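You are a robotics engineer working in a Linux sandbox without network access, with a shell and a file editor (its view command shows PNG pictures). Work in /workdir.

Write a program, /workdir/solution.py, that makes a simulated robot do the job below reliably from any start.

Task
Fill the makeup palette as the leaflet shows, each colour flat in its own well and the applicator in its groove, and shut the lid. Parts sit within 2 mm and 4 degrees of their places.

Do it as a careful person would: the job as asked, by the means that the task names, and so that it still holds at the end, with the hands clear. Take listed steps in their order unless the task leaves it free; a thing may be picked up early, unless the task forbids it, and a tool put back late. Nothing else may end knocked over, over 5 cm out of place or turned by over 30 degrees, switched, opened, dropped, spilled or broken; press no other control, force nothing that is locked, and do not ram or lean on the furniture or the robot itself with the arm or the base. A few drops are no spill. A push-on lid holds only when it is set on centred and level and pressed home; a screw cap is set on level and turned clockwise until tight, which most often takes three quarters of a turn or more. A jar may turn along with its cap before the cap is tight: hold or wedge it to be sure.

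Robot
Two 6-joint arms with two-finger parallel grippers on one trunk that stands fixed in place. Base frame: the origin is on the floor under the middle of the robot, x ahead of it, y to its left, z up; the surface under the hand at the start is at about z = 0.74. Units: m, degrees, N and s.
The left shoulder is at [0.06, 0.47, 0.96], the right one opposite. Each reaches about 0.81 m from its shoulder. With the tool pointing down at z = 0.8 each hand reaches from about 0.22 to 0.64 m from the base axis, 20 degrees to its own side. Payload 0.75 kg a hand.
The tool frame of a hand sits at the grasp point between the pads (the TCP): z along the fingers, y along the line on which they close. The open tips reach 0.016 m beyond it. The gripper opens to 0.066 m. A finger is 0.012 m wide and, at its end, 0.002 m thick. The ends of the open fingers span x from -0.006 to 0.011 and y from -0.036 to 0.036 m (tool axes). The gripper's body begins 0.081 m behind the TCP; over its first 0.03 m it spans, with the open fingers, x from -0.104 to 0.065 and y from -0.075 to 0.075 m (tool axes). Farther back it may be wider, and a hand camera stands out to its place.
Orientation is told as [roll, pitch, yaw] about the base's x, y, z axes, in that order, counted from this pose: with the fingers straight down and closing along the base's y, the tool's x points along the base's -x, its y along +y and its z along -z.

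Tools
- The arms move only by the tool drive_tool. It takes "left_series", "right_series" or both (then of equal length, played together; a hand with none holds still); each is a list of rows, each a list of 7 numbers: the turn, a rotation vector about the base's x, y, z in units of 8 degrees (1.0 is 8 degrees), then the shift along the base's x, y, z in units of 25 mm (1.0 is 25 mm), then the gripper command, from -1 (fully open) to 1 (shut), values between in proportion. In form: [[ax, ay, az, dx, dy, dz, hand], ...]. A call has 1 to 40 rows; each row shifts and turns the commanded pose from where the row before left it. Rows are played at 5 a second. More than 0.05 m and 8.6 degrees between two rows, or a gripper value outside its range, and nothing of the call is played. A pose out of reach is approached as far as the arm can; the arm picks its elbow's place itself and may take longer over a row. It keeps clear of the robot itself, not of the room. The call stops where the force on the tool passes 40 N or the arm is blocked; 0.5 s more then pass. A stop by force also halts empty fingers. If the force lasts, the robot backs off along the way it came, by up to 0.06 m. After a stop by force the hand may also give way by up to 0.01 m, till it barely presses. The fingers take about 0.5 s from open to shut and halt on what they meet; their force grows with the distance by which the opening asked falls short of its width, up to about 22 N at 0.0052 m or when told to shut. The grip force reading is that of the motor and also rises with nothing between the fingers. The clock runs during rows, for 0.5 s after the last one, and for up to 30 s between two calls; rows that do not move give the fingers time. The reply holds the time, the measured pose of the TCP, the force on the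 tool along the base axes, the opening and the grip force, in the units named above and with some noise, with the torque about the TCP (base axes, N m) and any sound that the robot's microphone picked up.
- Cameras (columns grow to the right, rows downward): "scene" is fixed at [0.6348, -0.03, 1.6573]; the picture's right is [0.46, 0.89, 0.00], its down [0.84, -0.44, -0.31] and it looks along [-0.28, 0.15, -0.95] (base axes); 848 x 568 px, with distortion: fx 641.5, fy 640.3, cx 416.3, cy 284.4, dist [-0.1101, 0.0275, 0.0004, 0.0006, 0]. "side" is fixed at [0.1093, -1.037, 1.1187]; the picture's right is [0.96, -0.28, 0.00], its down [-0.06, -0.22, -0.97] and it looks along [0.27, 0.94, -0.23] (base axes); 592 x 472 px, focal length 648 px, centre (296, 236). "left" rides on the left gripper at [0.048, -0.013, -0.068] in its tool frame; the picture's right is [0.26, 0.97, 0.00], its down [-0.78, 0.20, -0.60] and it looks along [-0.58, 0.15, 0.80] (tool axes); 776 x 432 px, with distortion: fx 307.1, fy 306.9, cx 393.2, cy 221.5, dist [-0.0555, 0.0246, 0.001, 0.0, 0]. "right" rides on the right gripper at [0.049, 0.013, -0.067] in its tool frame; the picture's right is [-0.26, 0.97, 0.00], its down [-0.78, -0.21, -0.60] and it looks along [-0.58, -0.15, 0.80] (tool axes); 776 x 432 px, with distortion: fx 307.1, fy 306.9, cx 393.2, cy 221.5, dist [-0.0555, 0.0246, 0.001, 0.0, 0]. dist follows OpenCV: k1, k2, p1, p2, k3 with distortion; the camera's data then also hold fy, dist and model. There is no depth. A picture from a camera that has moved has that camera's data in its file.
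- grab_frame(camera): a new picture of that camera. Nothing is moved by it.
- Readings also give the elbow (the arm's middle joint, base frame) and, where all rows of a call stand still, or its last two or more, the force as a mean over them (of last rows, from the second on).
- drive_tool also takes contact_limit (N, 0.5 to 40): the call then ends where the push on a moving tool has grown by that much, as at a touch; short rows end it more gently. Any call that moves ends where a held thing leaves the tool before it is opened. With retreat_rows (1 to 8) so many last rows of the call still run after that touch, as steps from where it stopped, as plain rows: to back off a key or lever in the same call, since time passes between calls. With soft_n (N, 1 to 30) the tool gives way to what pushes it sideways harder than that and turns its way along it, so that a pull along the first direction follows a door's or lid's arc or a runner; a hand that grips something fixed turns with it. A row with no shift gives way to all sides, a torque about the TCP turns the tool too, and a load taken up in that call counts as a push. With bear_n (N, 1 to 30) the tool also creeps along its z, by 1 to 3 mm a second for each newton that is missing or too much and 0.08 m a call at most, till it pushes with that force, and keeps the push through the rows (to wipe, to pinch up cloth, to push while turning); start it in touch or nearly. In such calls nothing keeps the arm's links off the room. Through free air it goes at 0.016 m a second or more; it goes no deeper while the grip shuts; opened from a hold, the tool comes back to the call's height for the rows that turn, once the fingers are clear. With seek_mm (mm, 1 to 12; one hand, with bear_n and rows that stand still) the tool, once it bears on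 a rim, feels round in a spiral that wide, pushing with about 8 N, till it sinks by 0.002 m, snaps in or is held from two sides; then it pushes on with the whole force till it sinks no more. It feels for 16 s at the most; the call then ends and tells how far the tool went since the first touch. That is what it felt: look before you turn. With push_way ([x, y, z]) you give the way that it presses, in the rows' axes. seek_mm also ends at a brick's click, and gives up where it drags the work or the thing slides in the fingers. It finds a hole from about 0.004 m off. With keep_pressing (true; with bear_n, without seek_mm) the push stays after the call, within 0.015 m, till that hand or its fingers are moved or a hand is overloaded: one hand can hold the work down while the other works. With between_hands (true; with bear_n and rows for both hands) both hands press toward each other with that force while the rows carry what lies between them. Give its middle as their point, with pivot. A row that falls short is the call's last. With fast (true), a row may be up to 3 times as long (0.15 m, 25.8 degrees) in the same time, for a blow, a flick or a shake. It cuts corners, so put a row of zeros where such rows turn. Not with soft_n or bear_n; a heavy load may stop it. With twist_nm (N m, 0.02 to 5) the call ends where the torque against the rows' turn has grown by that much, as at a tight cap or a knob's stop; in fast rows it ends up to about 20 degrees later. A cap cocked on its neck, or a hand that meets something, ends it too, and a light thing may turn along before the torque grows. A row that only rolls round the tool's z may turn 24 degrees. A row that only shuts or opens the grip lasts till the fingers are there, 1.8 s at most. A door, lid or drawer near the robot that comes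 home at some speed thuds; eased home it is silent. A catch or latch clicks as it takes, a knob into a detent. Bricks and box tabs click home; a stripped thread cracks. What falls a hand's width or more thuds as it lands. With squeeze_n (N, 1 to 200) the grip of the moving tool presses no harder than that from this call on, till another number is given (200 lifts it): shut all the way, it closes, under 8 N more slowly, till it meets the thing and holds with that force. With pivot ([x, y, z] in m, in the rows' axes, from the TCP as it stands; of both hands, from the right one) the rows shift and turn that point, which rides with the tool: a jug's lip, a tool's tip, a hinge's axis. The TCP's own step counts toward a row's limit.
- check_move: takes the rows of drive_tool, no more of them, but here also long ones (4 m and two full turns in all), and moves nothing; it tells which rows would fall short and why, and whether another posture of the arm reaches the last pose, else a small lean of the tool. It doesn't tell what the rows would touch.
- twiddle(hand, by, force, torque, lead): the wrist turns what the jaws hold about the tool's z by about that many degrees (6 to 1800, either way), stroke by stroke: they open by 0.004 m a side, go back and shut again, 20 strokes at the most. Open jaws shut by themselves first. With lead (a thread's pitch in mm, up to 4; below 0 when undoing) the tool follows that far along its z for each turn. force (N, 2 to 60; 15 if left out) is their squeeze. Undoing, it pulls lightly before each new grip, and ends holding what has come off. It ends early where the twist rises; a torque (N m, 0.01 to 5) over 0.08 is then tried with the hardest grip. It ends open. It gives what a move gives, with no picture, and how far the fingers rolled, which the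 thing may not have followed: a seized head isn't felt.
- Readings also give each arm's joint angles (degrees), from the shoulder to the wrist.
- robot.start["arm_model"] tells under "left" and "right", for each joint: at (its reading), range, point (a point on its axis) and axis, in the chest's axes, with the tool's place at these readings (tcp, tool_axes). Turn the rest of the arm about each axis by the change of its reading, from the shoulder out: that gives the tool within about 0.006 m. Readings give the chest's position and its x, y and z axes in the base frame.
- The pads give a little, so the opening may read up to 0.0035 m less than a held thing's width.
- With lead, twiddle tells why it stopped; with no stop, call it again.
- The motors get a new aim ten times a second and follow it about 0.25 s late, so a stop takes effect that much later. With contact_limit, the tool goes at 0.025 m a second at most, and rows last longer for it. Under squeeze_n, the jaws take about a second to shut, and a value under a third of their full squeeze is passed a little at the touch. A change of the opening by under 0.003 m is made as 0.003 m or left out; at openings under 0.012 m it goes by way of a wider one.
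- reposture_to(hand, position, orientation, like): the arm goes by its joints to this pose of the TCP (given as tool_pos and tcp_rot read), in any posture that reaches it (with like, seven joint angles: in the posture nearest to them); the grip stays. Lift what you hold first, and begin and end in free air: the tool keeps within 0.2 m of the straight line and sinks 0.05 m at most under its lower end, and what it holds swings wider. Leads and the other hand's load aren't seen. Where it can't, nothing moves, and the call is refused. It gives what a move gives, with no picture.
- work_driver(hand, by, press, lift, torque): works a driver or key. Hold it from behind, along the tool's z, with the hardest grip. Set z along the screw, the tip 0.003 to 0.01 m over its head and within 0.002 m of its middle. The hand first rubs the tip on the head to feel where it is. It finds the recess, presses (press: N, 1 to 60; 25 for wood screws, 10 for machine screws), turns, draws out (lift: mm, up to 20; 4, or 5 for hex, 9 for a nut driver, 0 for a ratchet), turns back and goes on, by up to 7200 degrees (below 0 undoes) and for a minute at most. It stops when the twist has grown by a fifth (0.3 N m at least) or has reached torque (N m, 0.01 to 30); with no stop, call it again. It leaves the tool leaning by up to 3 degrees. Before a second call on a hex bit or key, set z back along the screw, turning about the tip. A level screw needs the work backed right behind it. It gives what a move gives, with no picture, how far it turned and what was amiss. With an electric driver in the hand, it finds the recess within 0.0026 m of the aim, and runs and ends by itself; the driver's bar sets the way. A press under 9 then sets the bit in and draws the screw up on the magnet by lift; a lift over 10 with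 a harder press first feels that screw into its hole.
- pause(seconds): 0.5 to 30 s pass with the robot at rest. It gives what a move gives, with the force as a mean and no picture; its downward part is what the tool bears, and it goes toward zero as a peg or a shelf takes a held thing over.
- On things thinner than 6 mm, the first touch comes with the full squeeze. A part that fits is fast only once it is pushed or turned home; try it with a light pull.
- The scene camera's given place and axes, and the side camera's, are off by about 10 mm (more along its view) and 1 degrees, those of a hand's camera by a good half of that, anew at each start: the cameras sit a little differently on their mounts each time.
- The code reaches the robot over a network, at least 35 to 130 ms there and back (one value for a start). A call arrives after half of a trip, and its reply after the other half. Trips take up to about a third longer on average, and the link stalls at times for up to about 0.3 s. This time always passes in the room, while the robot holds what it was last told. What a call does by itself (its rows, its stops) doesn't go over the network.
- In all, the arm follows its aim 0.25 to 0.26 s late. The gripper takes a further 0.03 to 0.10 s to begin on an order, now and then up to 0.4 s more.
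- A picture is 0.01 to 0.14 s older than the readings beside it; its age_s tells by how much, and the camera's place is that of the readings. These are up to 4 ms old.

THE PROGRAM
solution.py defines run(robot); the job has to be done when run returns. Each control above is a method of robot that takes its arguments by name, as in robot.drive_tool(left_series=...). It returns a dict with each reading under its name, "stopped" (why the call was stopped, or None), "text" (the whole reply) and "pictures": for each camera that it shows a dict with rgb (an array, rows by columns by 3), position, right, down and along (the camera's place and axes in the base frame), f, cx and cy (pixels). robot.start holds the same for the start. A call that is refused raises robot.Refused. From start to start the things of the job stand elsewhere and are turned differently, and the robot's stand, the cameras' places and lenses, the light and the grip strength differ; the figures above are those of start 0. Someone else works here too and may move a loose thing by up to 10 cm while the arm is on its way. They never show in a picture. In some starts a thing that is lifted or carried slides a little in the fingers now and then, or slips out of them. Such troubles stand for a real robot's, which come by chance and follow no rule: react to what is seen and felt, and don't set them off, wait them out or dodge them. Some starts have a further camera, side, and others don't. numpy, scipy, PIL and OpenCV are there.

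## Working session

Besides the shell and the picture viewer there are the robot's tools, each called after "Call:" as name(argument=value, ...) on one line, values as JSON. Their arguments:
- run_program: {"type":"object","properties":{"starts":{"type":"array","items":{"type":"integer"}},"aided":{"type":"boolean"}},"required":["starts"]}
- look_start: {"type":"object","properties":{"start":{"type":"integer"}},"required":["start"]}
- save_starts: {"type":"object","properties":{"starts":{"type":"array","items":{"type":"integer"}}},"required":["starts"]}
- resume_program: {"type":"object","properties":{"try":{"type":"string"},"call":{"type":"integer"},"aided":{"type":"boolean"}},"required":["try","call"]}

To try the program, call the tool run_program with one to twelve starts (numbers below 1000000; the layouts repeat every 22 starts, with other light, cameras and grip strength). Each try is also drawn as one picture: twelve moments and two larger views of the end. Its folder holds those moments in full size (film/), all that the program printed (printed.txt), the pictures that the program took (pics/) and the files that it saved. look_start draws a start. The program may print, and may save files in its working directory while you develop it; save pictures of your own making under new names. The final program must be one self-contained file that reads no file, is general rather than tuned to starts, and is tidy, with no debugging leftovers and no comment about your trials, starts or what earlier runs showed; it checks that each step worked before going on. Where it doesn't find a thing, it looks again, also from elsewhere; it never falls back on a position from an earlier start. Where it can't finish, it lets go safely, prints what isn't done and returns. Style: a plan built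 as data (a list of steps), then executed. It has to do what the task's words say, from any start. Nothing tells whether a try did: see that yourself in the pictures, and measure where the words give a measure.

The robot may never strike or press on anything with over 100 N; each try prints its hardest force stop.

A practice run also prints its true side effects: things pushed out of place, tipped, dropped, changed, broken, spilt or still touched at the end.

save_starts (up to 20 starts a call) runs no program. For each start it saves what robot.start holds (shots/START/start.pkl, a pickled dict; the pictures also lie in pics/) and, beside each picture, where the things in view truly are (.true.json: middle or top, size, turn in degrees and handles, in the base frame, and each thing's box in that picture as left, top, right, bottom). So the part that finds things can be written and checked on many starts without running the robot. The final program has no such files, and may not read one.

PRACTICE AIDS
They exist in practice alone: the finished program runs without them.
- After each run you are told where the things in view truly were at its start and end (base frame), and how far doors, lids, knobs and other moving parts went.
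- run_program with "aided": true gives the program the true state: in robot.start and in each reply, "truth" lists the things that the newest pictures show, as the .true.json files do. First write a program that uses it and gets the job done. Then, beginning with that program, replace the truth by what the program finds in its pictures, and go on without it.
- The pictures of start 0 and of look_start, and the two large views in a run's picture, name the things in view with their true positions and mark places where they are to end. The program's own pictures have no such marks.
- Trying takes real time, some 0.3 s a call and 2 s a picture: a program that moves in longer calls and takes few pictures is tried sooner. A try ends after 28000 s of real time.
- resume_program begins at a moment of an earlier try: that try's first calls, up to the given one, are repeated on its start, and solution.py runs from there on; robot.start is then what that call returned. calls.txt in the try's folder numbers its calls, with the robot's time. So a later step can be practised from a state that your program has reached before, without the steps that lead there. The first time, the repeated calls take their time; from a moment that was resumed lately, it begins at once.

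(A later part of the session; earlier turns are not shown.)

```bash
cd /workdir && cat src/a_geometry.py src/b_things.py src/d_arm.py
```

```text
"""Fills the makeup palette as its leaflet shows and shuts the lid.

Lengths are in millimetres and angles in degrees; poses are 4 x 4 matrices.
"""
import copy
from collections import namedtuple
from contextlib import suppress
from functools import partial
from itertools import product

import cv2
import numpy as np
from numpy.linalg import inv, norm
from scipy.spatial.transform import Rotation


# ---------------------------------------------------------------- poses

UP = np.array([0, 0, 1.0])


def pose(position=(0, 0, 0), rotation=np.eye(3)):
    matrix = np.eye(4)
    matrix[:3, :3], matrix[:3, 3] = rotation, position
    return matrix


def rot_z(angle):
    c, s = np.cos(np.radians(angle)), np.sin(np.radians(angle))
    return np.array([[c, -s, 0], [s, c, 0], [0, 0, 1]])


def rot_y(angle):
    c, s = np.cos(np.radians(angle)), np.sin(np.radians(angle))
    return np.array([[c, 0, s], [0, 1, 0], [-s, 0, c]])


def turned(vector):
    return Rotation.from_rotvec(vector, degrees=True).as_matrix()


def turn_of(rotation):
    return Rotation.from_matrix(rotation).as_rotvec(degrees=True)


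def carry(frame, points):
    return np.asarray(points, float) @ frame[:3, :3].T + frame[:3, 3]


def nudge(step, pivot=(0, 0, 0)):
    """The motion that shifts by step[:3] and turns by step[3:] about the pivot."""
    rotation = turned(step[3:])
    return pose(np.asarray(step[:3]) + pivot - rotation @ pivot, rotation)


def step_of(motion):
    return np.r_[motion[:3, 3], turn_of(motion[:3, :3])]


def yaw_of(frame):
    return np.degrees(np.arctan2(frame[1, 0], frame[0, 0]))


def lean_of(frame):
    return np.degrees(np.arccos(np.clip(frame[2, 2], -1, 1)))


def levelled(frame, height):
    return pose((*frame[:2, 3], height), rot_z(yaw_of(frame)))


def apart(one, other):
    return norm((one - other)[:2, 3])


def wrap(angle, period=360):
    return (angle + period / 2) % period - period / 2


def grid(*axes):
    return np.stack(np.meshgrid(*axes, indexing="ij"), -1).reshape(-1, len(axes)).astype(float)


def unit(vectors):
    return vectors / np.maximum(np.linalg.norm(vectors, axis=-1, keepdims=True), 1e-9)


def jacobian(function, at):
    value = function(at)
    return np.stack([(function(at + step) - value) / 0.01 for step in 0.01 * np.eye(len(at))], 1)


# ---------------------------------------------------------------- the things of the job
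# The palette's frame lies in the middle of its top face: x to the right, y toward the hinge.
# A part's frame lies in the middle of its top face, x along its longer side.

TABLE, WORK_MIDDLE = 740.0, (470.0, 0.0)
PALETTE_HALF, PALETTE_HEIGHT, PALETTE_COLOUR = (94.8, 70.8), 14.0, (204, 172, 159)
HINGE_X, HINGE_Y, LID_RISE, LID_LENGTH, LID_OPEN = 57.0, 72.0, 5.0, 146.0, 113.0
PART_HEIGHT, RIM_WIDTH, POWDER_DEPTH = 8.0, 0.7, 0.45
WELL_DEPTH, WELL_PLAY, CHAMFER = 5.0, 0.6, 1.0
RAIL_LEVEL = TABLE + 24

ROUND, OBLONG, STICK = (13.0, 13.0), (22.0, 13.0), (50.0, 4.0)

# The leaflet, in its order: name, half sizes, middle of the well, colour in white light.
LEAFLET = [
    ("white", ROUND, (-68, 44), (255, 255, 255)),
    ("yellow", ROUND, (-32, 44), (250, 212, 62)),
    ("orange", ROUND, (4, 44), (199, 107, 47)),
    ("red", ROUND, (-68, 8), (168, 58, 53)),
    ("purple", ROUND, (-32, 8), (107, 66, 140)),
    ("blue", ROUND, (4, 8), (55, 91, 164)),
    ("green", ROUND, (-68, -28), (73, 153, 83)),
    ("brown", ROUND, (-32, -28), (82, 58, 43)),
    ("black", ROUND, (4, -28), (51, 51, 51)),
    ("highlighter", OBLONG, (58, 44), (255, 245, 205)),
    ("blusher", OBLONG, (58, 8), (255, 168, 203)),
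    ("bronzer", OBLONG, (58, -28), (165, 108, 67)),
    ("applicator", STICK, (0, -56.5), (50, 50, 50)),
]


class Part:
    def __init__(self, name, half, well, colour):
        self.name, self.half, self.colour = name, half, np.array(colour, float)
        self.well = pose((*well, 0))
        self.seat = pose((*well, PART_HEIGHT - WELL_DEPTH))
        self.pose = None        # where it was last seen, in the base frame
        self.seated = None      # its pose in the palette's frame, once it lies in its well
        self.tried, self.not_at = [], []    # the stances in which it was reached for; places that proved empty

    def outline(self, grow=0.0, spacing=2.5):
        return outline(np.add(self.half, grow), self.half == ROUND, spacing)

    def hull(self, grow=0.0):
        rim = self.outline(grow)[0]
        return np.vstack([rim + (0, 0, grow), rim - (0, 0, PART_HEIGHT + grow)])

    def twin(self, frame, yaw):
        """Of the poses in which the part looks the same, the one nearest to this yaw."""
        turn = yaw - yaw_of(frame)
        return frame @ pose(rotation=rot_z(turn if self.half == ROUND else 180 * round(turn / 180)))

    def width_across(self, frame, heading):
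        return 2 * self.half[int(abs(wrap(heading - yaw_of(frame), 180)) < 45)]


def outline(half, is_round=False, spacing=2.5, corner=2.0):
    """Points round a circle or a rectangle, and their outward normals."""
    if is_round:
        angles = np.linspace(0, 2 * np.pi, int(2 * np.pi * half[0] / spacing), endpoint=False)
        normals = np.c_[np.cos(angles), np.sin(angles), 0 * angles]
        return normals * half[0], normals
    points, normals = [], []
    for quarter in range(4):
        out, along = rot_z(90 * quarter).T[:2]
        span = half[1 - quarter % 2] - corner
        steps = np.linspace(-span, span, int(2 * span / spacing) + 2)
        points.append(out * half[quarter % 2] + np.outer(steps, along))
        normals.append(np.tile(out, (len(steps), 1)))
    return np.vstack(points), np.vstack(normals)


def off_palette(palette, points):
    """How far the points lie outside the palette, seen from above."""
    return (abs(carry(inv(palette), points))[..., :2] - PALETTE_HALF).max(-1)


def lid_frame(palette, angle):
    """The frame at the lid's hinged edge: the lid runs along -y and its outer face looks along z."""
    return palette @ pose((0, HINGE_Y, 0), turned((-angle, 0, 0))) @ pose((0, 0, LID_RISE))


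# ---------------------------------------------------------------- the arms

SHOULDER = np.array([60.0, 470.0, 960.0])
UPPER_ARM, FOREARM, HAND, BEND = 305.94, 300.0, 199.7, 11.31
JOINT_LOW, JOINT_HIGH = np.array([-160, -90, 25, -160, 16, -172]), np.array([160, 69.5, 165, 160, 122, 172])
JOINT_SPARE = np.array([2, 3, 12, 2, 2, 2])       # kept free at work, for pressing and for sane force readings
FRICTION_BAND = np.array([0.27, 0.8, 0.5, 0.2, 0.2, 0.2])
POINTING_DOWN = np.diag([-1.0, 1, -1])
TIP = np.array([3.8, 0, 15.5])
FULL_OPENING = 66.0


class Mishap(Exception):
    """A step didn't work out, but may be tried again."""


class Arm:
    """One arm. Joint angles are those that the motors read; tool poses are the true ones, as far as known."""

    def __init__(self, robot, name):
        self.robot, self.name, self.reading = robot, name, robot.start
        self.side = 1 if name == "right" else -1
        self.shoulder = SHOULDER * (1, -self.side, 1)
        self.errors = np.zeros(15)      # the shoulder's shift and turn, the joints' offsets, the camera's turn
        self.stated_mount = inv(self.read_pose()) @ stated_pose(robot.start["pictures"][name])
        self.mount = self.stated_mount
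        self.command, self.grip, self.clicked = None, -1.0, False
        self.sag, self.stuck = np.array([0, -1, -0.5, 0, 0, 0]), np.zeros(6, bool)

    def wrist_turn(self, joints):
        twist, pitch, roll = joints[3:]
        return rot_z(self.side * twist) @ rot_y(pitch) @ rot_z(self.side * roll)

    def forward(self, joints):
        base, shoulder, elbow = joints[:3]
        upper = rot_z(self.side * base) @ rot_y(shoulder + BEND)
        fore = upper @ rot_y(elbow - BEND)
        hand = fore @ self.wrist_turn(joints)
        return pose(self.shoulder + UPPER_ARM * upper[:, 2] + FOREARM * fore[:, 2] + HAND * hand[:, 2], hand)

    def upper_joints(self, point, place):
        """The three upper joints that bring a point, given from the elbow in the forearm's axes, to the place."""
        x, y, z = place - self.shoulder
        out, lower = np.sqrt(max(x * x + y * y - point[1] ** 2, 1)), np.hypot(point[0], point[2])
        span = np.clip(np.hypot(out, z), abs(UPPER_ARM - lower) + 1, UPPER_ARM + lower - 0.01)
        base = np.arctan2(y, x) - np.arctan2(point[1], out)
        shoulder = np.arctan2(out, z) - np.arccos((UPPER_ARM ** 2 + span ** 2 - lower ** 2) / (2 * UPPER_ARM * span))
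        elbow = np.arccos((span ** 2 - UPPER_ARM ** 2 - lower ** 2) / (2 * UPPER_ARM * lower)) - np.arctan2(point[0], point[2])
        return np.degrees([self.side * base, shoulder, elbow]) + (0, -BEND, BEND)

    def inverse(self, tool):
        base, shoulder, elbow = self.upper_joints(FOREARM * UP, tool[:3, 3] - HAND * tool[:3, 2])
        hand = (rot_z(self.side * base) @ rot_y(shoulder + elbow)).T @ tool[:3, :3]
        twist, pitch, roll = np.degrees([np.arctan2(hand[1, 2], hand[0, 2]), np.arccos(np.clip(hand[2, 2], -1, 1)),
                                         np.arctan2(hand[2, 1], -hand[2, 0])])
        return np.array([base, shoulder, elbow, self.side * twist, pitch, self.side * roll])

    def tool_at(self, joints, errors=None):
        errors = self.errors if errors is None else errors
        return nudge(errors[:6], self.shoulder) @ self.forward(joints + errors[6:12])

    def camera_at(self, joints, errors=None):
        errors = self.errors if errors is None else errors
        return self.tool_at(joints, errors) @ nudge(np.r_[0, 0, 0, errors[12:]], TIP) @ self.mount

    def joints_for(self, tool):
        return self.inverse(inv(nudge(self.errors[:6], self.shoulder)) @ tool) - self.errors[6:12]

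    def tip_at(self, joints):
        return carry(self.tool_at(joints), TIP)

    def moved_to(self, joints, place):
        """The same wrist angles, with the upper joints turned so that the fingertips come to the place."""
        tip = FOREARM * UP + self.wrist_turn(joints + self.errors[6:12]) @ (TIP + HAND * UP)
        upper = self.upper_joints(tip, carry(inv(nudge(self.errors[:6], self.shoulder)), place))
        return np.r_[upper - self.errors[6:9], joints[3:]]

    def raised(self, joints, level, shift=(0, 0, 0)):
        """The joints that shift the fingertips and lift them to the level, if they are lower."""
        return self.moved_to(joints, np.maximum(self.tip_at(joints) + shift, (-np.inf, -np.inf, level)))

    def read_pose(self):
        turn = Rotation.from_euler("xyz", self.reading[self.name + "_tcp_rot"], degrees=True).as_matrix()
        return pose(1000 * np.asarray(self.reading[self.name + "_tool_pos"]), turn @ POINTING_DOWN)

    @property
    def joints(self):
        return self.inverse(self.read_pose())

    @property
    def tool(self):
        return self.tool_at(self.joints)

    @property
    def width(self):
        return 1000 * self.reading[self.name + "_width"]

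    def anchor(self):
        """Rows are steps from the commanded pose, which no reading tells: this sets it to a known one."""
        self.command, self.way = self.forward(self.joints + self.sag), np.zeros(6)
        angles = Rotation.from_matrix(self.command[:3, :3] @ POINTING_DOWN).as_euler("xyz", degrees=True)
        with suppress(self.robot.Refused):
            self.reading = self.robot.reposture_to(hand=self.name, position=list(self.command[:3, 3] / 1000),
                                                   orientation=list(angles),
                                                   like=list(self.reading[self.name + "_joint angles"]))

    def play(self, rows):
        for first in range(0, len(rows), 40):
            self.reading = self.robot.drive_tool(**{self.name + "_series": rows[first:first + 40]})
            self.clicked |= "click" in str(self.reading.get("heard"))
            if self.reading["stopped"]:
                self.command = None
                raise Mishap(f"the {self.name} arm was stopped: {self.reading['stopped']}")

    def rows_to(self, joints):
        goal = self.forward(joints)
        turn, shift = turn_of(goal[:3, :3] @ self.command[:3, :3].T), goal[:3, 3] - self.command[:3, 3]
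        count = int(max(norm(turn) / 8.3, norm(shift) / 48)) + 1
        self.command = goal
        return [[*(turn / 8 / count), *(shift / 25 / count), self.grip]] * count

    def line(self, first, last, stride=24, bulge=0.0):
        """Joint angles that lead from the first to the last, slower toward both ends.

        The fingertips go straight, but for a bulge along the base's x."""
        start, way = self.tip_at(first), self.tip_at(last) - self.tip_at(first)
        size = max(np.hypot(norm(way), 2.5 * bulge) / stride, abs(last - first).max() / 6)
        shares = 0.5 - 0.5 * np.cos(np.linspace(0, np.pi, int(1.6 * size + 2 * size ** 0.5 + 1.9))[1:])
        return [self.moved_to(first + share * (last - first), start + share * way + (bulge * np.sin(np.pi * share), 0, 0))
                for share in shares]

    def can_follow(self, path):
        low, high = np.minimum(JOINT_LOW, self.joints - 1), np.maximum(JOINT_HIGH, self.joints + 1)
        return all(np.all((low <= joints) & (joints <= high)) for joints in path)

    def follow(self, path):
        """Goes through these joint angles, each joint's command leading by its friction."""
        if self.command is None:
            self.anchor()
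        rows, previous = [], self.joints
        for joints in path:
            self.way = np.where(abs(joints - previous) > 0.02, np.sign(joints - previous), self.way)
            rows += self.rows_to(joints + self.sag + self.way * FRICTION_BAND)
            previous = joints
        self.play(rows + self.rest(1))
        short = step_of(inv(self.tool) @ self.tool_at(previous))
        if norm(short[:3]) > 25 or norm(short[3:]) > 6:
            self.command = None
            raise Mishap(f"the {self.name} arm fell short")
        bent = np.sin(np.radians(previous[4])) ** 2       # in a straight wrist, twist and roll stand in for each other
        self.sag = np.clip(self.sag + 0.6 * (previous - self.joints) * (1, 1, 1, bent, 1, bent), -2.5, 2.5)

    def go_straight(self, goal, stride=24):
        path = self.line(self.joints, self.joints_for(goal), stride)
        if not self.can_follow(path):
            raise Mishap(f"the {self.name} arm can't go straight there")
        self.follow(path)

    def rise_to(self, level):
        """Lifts the fingertips straight up to the level, if they are lower."""
        if self.tip_at(self.joints)[2] < level - 3:
            self.follow(self.line(self.joints, self.raised(self.joints, level), 7))

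    def creep(self, point, step, lead=0.9):
        """A small step of a point on the tool, made with the three upper joints, which slip less than the wrist.

        No joint's command leads by more than so many degrees beyond its friction, which bounds the force."""
        start = self.joints
        slopes = jacobian(lambda upper: carry(self.tool_at(np.r_[upper, start[3:]]), point), start[:3])
        change = np.linalg.solve(slopes, step)
        if step[2] <= 0 and change[1] < 0:      # turning the shoulder back would shake the whole arm
            change = np.insert(np.linalg.solve(slopes[:2, ::2], step[:2]), 1, 0)
        change = np.r_[change * (abs(change) * norm(slopes, axis=0) > 0.3), 0, 0, 0]
        way = np.where(change == 0, self.way, np.sign(change))
        push = np.maximum(0.65 * abs(change), 0.1 * (self.stuck & (way == self.way))) * np.sign(change)
        aim = self.inverse(self.command) + push + 0.75 * (way - self.way) * FRICTION_BAND
        aim = start + self.sag + np.clip(aim - start - self.sag, -FRICTION_BAND - lead, FRICTION_BAND + lead)
        self.play(self.rows_to(aim) + self.rest(2))
        self.way, self.stuck = way, (change != 0) & (abs(self.joints - start) < 0.03)

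    def relax(self):
        """Takes all lead off the command, so that friction holds the arm where it is."""
        self.way = np.zeros(6)
        self.play(self.rows_to(self.joints + self.sag) + self.rest(1))

    def sink(self, point, goal, tolerance, gate):
        """Lowers a point on the tool to the goal, or till it rests on something, and returns what is still missing.

        It passes the height gate over the goal only while it is within tolerance sideways, and then lets itself be guided."""
        previous, idle = np.inf, 0
        for _ in range(40):
            missing = goal - carry(self.tool, point)
            aside, height = norm(missing[:2]), -missing[2]
            dbg('sink', missing, self.inverse(self.command) - self.joints - self.sag, level=2)
            may_drop = aside < tolerance or height > gate + 1.5
            idle, previous = (idle + may_drop) * (abs(height - previous) < 0.25), height
            if height < -0.8 or (height < 0.5 and aside < 1.5 * tolerance) or idle > 5:
                break
            drop = np.clip(height, 0, max(1.3, 0.5 * (height - gate))) if may_drop else 0
            self.creep(point, np.r_[missing[:2] * (aside > tolerance or height > gate), -drop])
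        return missing

    def press(self, point, level):
        """Pushes a point on the tool lightly down toward the level and returns the height at which it rests."""
        for _ in range(4):
            height = carry(self.tool, point)[2] - level
            dbg('press', round(height, 2), self.inverse(self.command) - self.joints - self.sag, level=2)
            if height > 0.6:
                self.creep(point, (0, 0, -min(height + 1, 4)), lead=1.3)
        self.relax()
        return carry(self.tool, point)[2]

    def rest(self, count):
        return [[0, 0, 0, 0, 0, 0, self.grip]] * count

    def open_to(self, width):
        self.grip = float(np.clip(1 - 2 * width / FULL_OPENING, -1, 1))
        self.play(self.rest(4))
```

```bash
cd /workdir && cat src/e_sight.py src/f_routes.py
```

```text
# ---------------------------------------------------------------- where things truly are

ARM_DOUBT = np.r_[1, 1, 1, 0.2, 0.2, 0.2, 1, 1, 1, 2, 2, 2, 0.4, 0.4, 0.4]
LOOK_DOUBT = np.array([0.25, 0.25, 0.25, 0.12, 0.12, 0.12])

Shot = namedtuple("Shot", "arm picture joints width")


class Calibration:
    """A Kalman filter over the errors of both arms and the poses of the palette and of one part."""

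    def __init__(self, arms):
        self.arms, self.frames, self.doubts = arms, {}, {}
        self.slots = {"left": np.r_[0:15], "right": np.r_[15:30], "palette": np.r_[30:36], "part": np.r_[36:42]}
        self.covariance = np.diag(np.r_[ARM_DOUBT, ARM_DOUBT, np.ones(12)] ** 2)

    def expect(self, name, frame, doubt):
        """Forgets what was known of this thing's pose."""
        slot = self.slots[name]
        self.covariance[slot] = self.covariance[:, slot] = 0
        self.covariance[slot, slot], self.frames[name], self.doubts[name] = np.square(doubt), frame, doubt

    def loosen(self, name, doubt):
        self.covariance[self.slots[name], self.slots[name]] += np.square(doubt)

    def learn(self, shot, name, fit, depth_doubt):
        """Takes in a pose that was fitted to a hand's picture. One that is far off means that the thing has moved."""
        arm, used = shot.arm, np.r_[self.slots[shot.arm.name], self.slots[name]]
        seen = inv(arm.camera_at(shot.joints)) @ fit.pose
        ray = np.r_[inv(seen)[:3, 3], 0, 0, 0] * depth_doubt
        noise = inv(0.3 * fit.information + 1e-4 * np.eye(6)) + np.diag(LOOK_DOUBT ** 2) + np.outer(ray, ray)

        def mismatch(step):
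            camera = arm.camera_at(shot.joints, arm.errors + step[:15])
            return step_of(inv(self.frames[name] @ nudge(step[15:])) @ camera @ seen)

        def linearised():
            slopes = np.zeros((6, len(self.covariance)))
            slopes[:, used] = jacobian(mismatch, np.zeros(21))
            return slopes, mismatch(np.zeros(21))

        slopes, miss = linearised()
        if miss @ np.linalg.solve(slopes @ self.covariance @ slopes.T + noise, miss) > 40:
            dbg('moved', name, miss)
            self.expect(name, self.frames[name] @ nudge(miss * (1, 1, 0, 0, 0, 1)), self.doubts[name])
            slopes, miss = linearised()
        gain = self.covariance @ slopes.T @ inv(slopes @ self.covariance @ slopes.T + noise)
        change, kept = -gain @ miss, np.eye(len(gain)) - gain @ slopes
        self.covariance = kept @ self.covariance @ kept.T + gain @ noise @ gain.T
        for each in self.arms:
            each.errors = each.errors + change[self.slots[each.name]]
        for each, frame in self.frames.items():
            self.frames[each] = frame @ nudge(change[self.slots[each]])
        return arm.camera_at(shot.joints) @ seen


def fit_mount(shots):
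    """The camera's pose on the gripper, from pictures of the fingers at several openings; None if they don't show."""
    arm, shifts = shots[0].arm, grid(*[np.arange(-14, 15, 2)] * 2, np.arange(-12, 13, 4))
    views = {View(shot.picture, arm.stated_mount): partial(finger_edges, shot.width) for shot in shots}
    guesses = [guess for view, model in views.items() for guess in likely_poses(view, [np.eye(4)], model, shifts, 3, 2)]
    fits = [fit_edges(views, guess, (4, 4, 4, 0.6, 0.6, 0.6), (10, 8, 5, 3, 3), TIP) for guess in guesses]
    best = max(fits, key=lambda fit: fit.count)
    dbg('mount', [round(f.support, 2) for f in fits], step_of(best.pose))
    return inv(best.pose) @ arm.stated_mount if best.support > 0.6 else None


class Sight:
    """Takes the pictures and keeps what they have shown."""

    def __init__(self, robot, arms, parts):
        self.robot, self.parts, self.calibration = robot, parts, Calibration(arms)
        self.scene_pose, self.gains = stated_pose(robot.start["pictures"]["scene"]), {}
        self.table, self.palette, self.palette_is_sure = None, None, False

    def shoot(self, arm):
        picture = self.robot.grab_frame(camera=arm.name)["pictures"][arm.name]
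        return Shot(arm, picture, arm.inverse(stated_pose(picture) @ inv(arm.stated_mount)), arm.width)

    def view(self, shot, hidden=()):
        """The view of a hand's camera without the fingers and without these further bodies in the tool frame."""
        view = View(shot.picture, shot.arm.camera_at(shot.joints), self.gains.get(shot.arm.name, np.ones(3)))
        return view.hiding(shot.arm.tool_at(shot.joints), [*finger_hulls(shot.width), *hidden])

    def balance(self, camera, view, palette):
        """The palette's known colour tells each camera's colour cast."""
        seen = view.colour_at(palette, grid(np.arange(-86, 30, 36), (-46, -10, 26, 62), [0]))
        if camera not in self.gains and seen is not None:
            self.gains[camera] = view.gain * PALETTE_COLOUR / seen

    # ---- the palette

    def best_palette(self, view, guesses, spread, reaches, needed):
        views = {view: partial(palette_edges, self.parts)}
        fits = [fit_edges(views, guess, spread, reaches, tolerance=0.4 + 0.4 * reaches[-1]) for guess in guesses]
        best = max(fits, key=lambda fit: fit.count * fit.support ** 2)
        dbg('palette fit', round(best.support, 2), best.count, level=2)
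        return best if best.support > needed and best.count > 70 else None

    def search_palette(self, view, spread=(10, 10, 15, 1, 1, 5)):
        """Looks for the palette anywhere and turned any way."""
        searches = palette_guesses(view, self.parts, np.array([*WORK_MIDDLE, TABLE + PALETTE_HEIGHT]), 350)
        fits = (self.best_palette(view, guesses, spread, (6, 4, 3, 2), 0.7) for guesses in searches)
        return next(filter(None, fits), None)

    def expect_palette(self, frame):
        self.palette, self.palette_is_sure = levelled(frame, TABLE + PALETTE_HEIGHT), False
        self.calibration.expect("palette", self.palette, (20, 20, 0.3, 0.1, 0.1, 3))

    def scene_view(self, register):
        """A view from the scene camera, and whether it shows the palette.

        With register the palette's known pose sets the camera's pose right, unless it has plainly moved."""
        picture = self.robot.grab_frame(camera="scene")["pictures"]["scene"]
        view, first = View(picture, self.scene_pose), self.palette is None
        fit = self.search_palette(view) if first or register else self.search_palette(view, (10, 10, 1, 0.2, 0.2, 5))
        if fit:
            self.balance("scene", view, fit.pose)
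            change = None if first else step_of(inv(self.palette) @ fit.pose)
            dbg('scene palette', round(fit.support, 2), change)
            moved = first or norm(change[:2]) > (40 if register else 7) or abs(change[5]) > 4
            if moved:
                self.expect_palette(fit.pose)
            if first or (register and not moved):
                self.scene_pose = self.palette @ inv(fit.pose) @ self.scene_pose
        return View(picture, self.scene_pose, self.gains.get("scene", np.ones(3))), fit is not None

    def see_palette(self, shot, hidden=(), from_afar=False):
        """Fits the palette at or near its place. A close view may mistake one well for the next, so it looks no farther."""
        view, expected = self.view(shot, hidden), self.palette
        fit = self.best_palette(view, [expected], (4, 4, 4, 1.5, 1.5, 1.5), (8, 5, 3, 3), 0.85)
        for reach, swing, needed in ((45, 9, 0.85), (120, 24, 0.75)) if from_afar else ((12, 6, 0.62),):
            if not fit:
                frames = [expected @ pose(rotation=rot_z(yaw)) for yaw in range(-swing, swing + 1, 3)]
                shifts = grid(*[np.arange(-reach, reach + 1, 3)] * 2, [0])
                guesses = likely_poses(view, frames, partial(palette_edges, self.parts), shifts, 3.5, 5)
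                spread = (10, 10, 10, 3, 3, 3) if from_afar else (4, 4, 4, 1.5, 1.5, 1.5)
                fit = self.best_palette(view, [expected, *guesses], spread, (10, 6, 6, 3, 3), needed)
        if not fit:
            self.palette_is_sure = False
            raise Mishap("the palette is not where it was")
        self.palette_is_sure |= from_afar
        self.balance(shot.arm.name, view, fit.pose)
        self.calibration.loosen("palette", (0.2, 0.2, 0, 0, 0, 0.1))
        self.palette = self.calibration.learn(shot, "palette", fit, 0.002)
        dbg('palette', round(fit.support, 2), fit.count, step_of(inv(expected) @ self.palette), level=1 + (fit.support > 0.85 and apart(expected, self.palette) < 2))

    # ---- the parts

    def search_part(self, view, part, centre, radius):
        """The part's pose, or None: not at a place that has proved empty, in another's well or on the leaflet."""
        barred = part.not_at + [self.palette @ other.seat for other in self.parts if other.seated is not None]
        for found in part_finds(view, part, part_guesses(view, part, centre, radius)):
            on_leaflet = self.table is not None and self.table.before_leaflet(found[None, :3, 3]) < 0
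            if not on_leaflet and all(apart(found, place) > 6 for place in barred):
                return found
        return None

    def see_part(self, shot, part, first):
        """Finds a part that lies at or near where it is expected, and refines its pose look by look."""
        view, expected = self.view(shot), part.pose
        near = part_finds(view, part, near_guesses(view, part, expected))
        found = near[0] if near else self.search_part(view, part, expected[:3, 3], 120)
        if found is None:
            part.pose, part.not_at = None, [expected]
            raise Mishap(f"the {part.name} is not where it was")
        if first:
            level = min((RAIL_LEVEL, TABLE + PART_HEIGHT), key=lambda level: abs(level - found[2, 3]))
            if abs(level - found[2, 3]) < 5 and lean_of(found) < 3 and off_palette(self.palette, found[:3, 3]) > 0:
                self.calibration.expect("part", levelled(found, level), (20, 20, 0.4, 0.3, 0.3, 20))
            else:
                self.calibration.expect("part", found, (20, 20, 10, 15, 15, 20))
        start = part.twin(found, yaw_of(self.calibration.frames["part"]))
        fit = fit_edges({view: partial(part_edges, part)}, start, (5, 5, 5, 1, 1, 3), (3, 3))
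        seen = self.calibration.learn(shot, "part", fit, 0.015)
        part.pose = levelled(self.calibration.frames["part"], self.calibration.frames["part"][2, 3])
        dbg('part', part.name, round(fit.support, 2), 'found', step_of(inv(expected) @ found)[:3], 'lean', round(lean_of(found), 1), 'residual', step_of(inv(part.pose) @ seen), 'z', round(part.pose[2, 3], 1), level=1 + (fit.support > 0.8 and norm((found - expected)[:3, 3]) < 6))

    def see_held(self, shot, part, expected):
        """The held part's pose in the tool frame. It may have slid and swung, but the pads keep it in their middle."""
        tool, view = shot.arm.tool_at(shot.joints), self.view(shot)
        across, views = abs(expected[1, :3]) > 0.7, {view: partial(part_edges, part)}
        start = tool @ expected
        starts = [pose((guess - start)[:3, 3]) @ start for guess in near_guesses(view, part, start)]
        fits = []
        for swing in (0.5, 6):
            spread = np.r_[np.where(across, 0.5, (4, 4, 2)), np.where(across, swing, (0.3, 0.3, 1.5))]
            tries = [fit_edges(views, start, spread, (10, 6, 3, 3)) for start in starts]
            fits.append(max(tries, key=lambda fit: fit.count))
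        best = fits[int(fits[0].support < 0.7 and fits[1].support > fits[0].support + 0.2)]
        dbg('held', [(round(f.support, 2), f.count, step_of(inv(tool @ expected) @ f.pose)) for f in fits], level=1 + (best is fits[0] and best.support > 0.7))
        if best.support < 0.5:
            return expected
        ray = view.eye(best.pose)       # a bright rim makes a part look nearer, so a small rise is not believed
        unreal = np.clip((inv(start) @ best.pose)[2, 3], -0.8, 3)
        return inv(tool) @ best.pose @ pose(-unreal * ray / ray[2])

    def palette_view(self, shot, doubtful):
        """The shot as a view in the palette's frame; the part that is in doubt has no say in where the palette is."""
        seat = inv(shot.arm.tool_at(shot.joints)) @ self.palette @ doubtful.seat
        self.see_palette(shot, [carry(seat, doubtful.hull(3))])
        view = self.view(shot)
        view.pose = inv(self.palette) @ view.pose
        return view


def lie_of(part, views):
    """The part's pose at its well, from several views in the palette's frame, or None; and whether it sits flat."""
    models = {view: partial(part_edges, part, sunk=True) for view in views}
    starts = [part.seat, *near_guesses(views[0], part, part.seat @ pose(3 * UP))]
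    spread = (3, 3, 3, 0.1 if part.half == STICK else 6, 6, 3)
    best = max((fit_edges(models, start, spread, (10, 6, 3, 3)) for start in starts), key=lambda fit: fit.count)
    dbg('lie', part.name, round(best.support, 2), best.count, step_of(inv(part.seat) @ best.pose), 'highest', round(carry(inv(part.seat) @ best.pose, part.outline()[0])[:, 2].max(), 1))
    if best.support < 0.55 or not any(has_colour(view, part, best.pose) for view in views):
        return None, False
    offset = inv(part.seat) @ part.twin(best.pose, 0)
    if norm(offset[:2, 3]) > 2 or abs(yaw_of(offset)) > 4 or carry(offset, part.outline()[0])[:, 2].max() > 2.3:
        return best.pose, False
    return fit_edges(models, part.seat, (0.6, 0.6, 0.001, 0.001, 0.001, 1), (4, 3)).pose, True


# ---------------------------------------------------------------- grasps and routes

GRIP_DEPTH, TIP_OVERHANG = 3.1, 1.1      # how far the grip lies under a top, and the fingers' corner under the grip
TRAVEL_LEVEL = RAIL_LEVEL + 22
DECK_FRONT, DECK_TOP, SHOULDER_RADIUS = 170.0, 835.0, 100.0
TILTS = (10, 18, 26, 34, 40)
HEADINGS = {ROUND: np.arange(0, 360, 10), OBLONG: np.arange(0, 360, 90), STICK: np.arange(0, 360, 180)}

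# How far a route rises and draws back at its ends, whether toward the shoulder, and how far it bulges ahead.
DETOURS = sorted(grid((0, 40, 110, 180), (0, 50, 110, 180), (0, 1), (0, -50, 50, -100, 100, -160)),
                 key=lambda detour: abs(detour) @ (4, 1, 1, 0.7))

Stance = namedtuple("Stance", "arm camera_on_top tilt heading")
Grasp = namedtuple("Grasp", "strain take give target")


def grip_point(stance):
    """The place near the fingertips' lowest corner that takes hold, in the tool frame."""
    return TIP + (-4.3 if stance.camera_on_top else 4.3, 0, 0)


def hand_pose(stance, place):
    """The tool pose whose fingers lean by the tilt toward the heading, close level and have their grip at place."""
    rotation = rot_z(stance.heading) @ rot_y(-stance.tilt) @ POINTING_DOWN @ rot_z(180 * stance.camera_on_top)
    return pose(place - rotation @ grip_point(stance), rotation)


def stances(arms, headings, tilts=TILTS):
    return [Stance(*choice) for choice in product(arms, (True, False), tilts, headings)]


def box_points(*ranges):
    points = grid(*(np.linspace(low, high, int((high - low) / 16) + 2) for low, high in ranges))
    return points[np.isclose(points[..., None], ranges).any((1, 2))]


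HAND_POINTS = np.vstack([box_points((-28, 28), (-75, 75), (-100, -76)), box_points((-35, 35), (-35, 35), (-240, -100)),
                         box_points((-112, -55), (-23, 23), (-150, -103)), box_points((44, 66), (-26, 26), (-88, -66)),
                         box_points((-33, 33), (-55, 55), (-76, -45))])
FINGER_POINTS = np.vstack([grid((-1.5, 9), (-25, 0, 25), [15.5]), grid((-11, 14), (-35, 0, 35), [-12])])


class Room:
    """What the hands must keep clear of: the things on the table, the robot's trunk, the leaflet and the open lid."""

    def __init__(self, table=None, palette=None):
        self.table = table
        self.from_lid = None if palette is None else inv(lid_frame(palette, LID_OPEN))

    def gaps(self, tool):
        """The room from the hand to the table's things, the trunk, the leaflet and the lid, and from the fingers to the lid."""
        hand, gaps = carry(tool, HAND_POINTS), np.full(5, np.inf)
        points = np.vstack([hand, carry(tool, FINGER_POINTS)])
        x, y, z = hand.T
        gaps[0] = z.min() - RAIL_LEVEL + 10
        gaps[1] = min(np.maximum(x - DECK_FRONT, z - DECK_TOP).min(),
                      np.hypot(x - SHOULDER[0], abs(y) - SHOULDER[1]).min() - SHOULDER_RADIUS)
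        if self.table is not None:
            gaps[2] = self.table.before_leaflet(points)
        if self.from_lid is not None:
            beyond = abs(carry(self.from_lid, points) + (0, LID_LENGTH / 2, 0)) - (PALETTE_HALF[0], LID_LENGTH / 2, 4)
            gaps[3:] = [part.min() for part in np.split(norm(np.maximum(beyond, 0), axis=1), [len(hand)])]
        return gaps

    def tightness(self, stance, place):
        """How near the hand comes to its joints' limits and to things; infinite where it can't stand so."""
        tool = hand_pose(stance, place)
        joints = stance.arm.joints_for(tool)
        margins = np.minimum(joints - JOINT_LOW, JOINT_HIGH - joints) - JOINT_SPARE
        gap = self.gaps(tool).min() if margins.min() > 0 else 0
        return np.inf if gap < 6 else np.square(np.maximum(13 - margins, 0) / 10).sum() + (max(28 - gap, 0) / 10) ** 2

    def strain(self, stance, place, heights=(0, 30)):
        """How awkward it is to work at these heights over the place. A camera that looks steeply down sees best."""
        slant = stance.tilt + (-28 if stance.camera_on_top else 28)
        return (slant / 22) ** 2 + np.mean([self.tightness(stance, place + height * UP) for height in heights])

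    def is_easy(self, arms, part, frame, limit):
        options = stances(arms, yaw_of(frame) + HEADINGS[part.half])
        return any(self.strain(stance, frame[:3, 3]) < limit for stance in options)

    def route(self, arm, goal, load):
        """Joint angles along a clear way to the goal, kept as low as the fingers and the load's points allow."""
        ends, hanging = (arm.joints, arm.joints_for(goal)), np.vstack([FINGER_POINTS, *load])
        needed = np.minimum((18, 10, 18, 18, 18), np.minimum(self.gaps(arm.tool), self.gaps(goal)) - 3)

        def lowest(joints):
            return carry(arm.tool_at(joints), hanging)[:, 2].min()

        best, least = None, 0.6
        for rise, retreat, homeward, bulge in DETOURS:
            backs = [(arm.shoulder - tool[:3, 3] if homeward else -tool[:3, 2]) * (1, 1, 0) for tool in (arm.tool, goal)]
            vias = [arm.raised(end, TRAVEL_LEVEL + rise, retreat * unit(back)) for end, back in zip(ends, backs)]
            floor = min(map(lowest, vias))
            across = [arm.raised(joints, 0, max(floor - lowest(joints), 0) * UP) for joints in arm.line(*vias, bulge=bulge)]
            path = arm.line(ends[0], vias[0]) + across + arm.line(vias[1], ends[1])
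            if arm.can_follow(path):
                lack = np.max([(needed - self.gaps(arm.tool_at(joints))) / np.maximum(needed, 1) for joints in path])
                best, least = (path, lack) if lack < least else (best, least)
            if least <= 0:
                break
        if best is None:
            raise Mishap(f"the {arm.name} arm has no clear way")
        dbg('route', round(least, 2), rise, retreat, homeward, bulge, level=1 + (least <= 0))
        return best

    def best_grasp(self, arms, part, source, target):
        """The least awkward stances for taking the part at the source pose and setting it down at the target pose."""
        headings, best = HEADINGS[part.half], Grasp(np.inf, None, None, target)
        for arm, camera_on_top, tilt in product(arms, (True, False), TILTS):
            options, costs, joints = [], [], []
            for frame in (source, target):
                options.append([Stance(arm, camera_on_top, tilt, yaw_of(frame) + heading) for heading in headings])
                costs.append(np.array([self.strain(stance, frame[:3, 3]) for stance in options[-1]]))
                joints.append(np.array([arm.joints_for(hand_pose(stance, frame[:3, 3])) for stance in options[-1]]))
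            for tried in part.tried:
                if tried[:2] == (arm, camera_on_top):
                    costs[0] += 0.8 * (abs(wrap(yaw_of(source) + headings - tried.heading)) < 35) + 0.3 * (tilt == tried.tilt)
            swing = abs(joints[0][:, None] - joints[1]).max(2) / 90
            total = (costs[0] + abs(joints[0] - arm.joints).max(1) / 400)[:, None] + 1.5 * costs[1] + swing ** 2
            if part.half != ROUND:
                total[(headings[:, None] - headings) % 180 != 0] = np.inf
            i, j = np.unravel_index(total.argmin(), total.shape)
            if total[i, j] < best.strain:
                best = Grasp(total[i, j], options[0][i], options[1][j], target)
        return best
```

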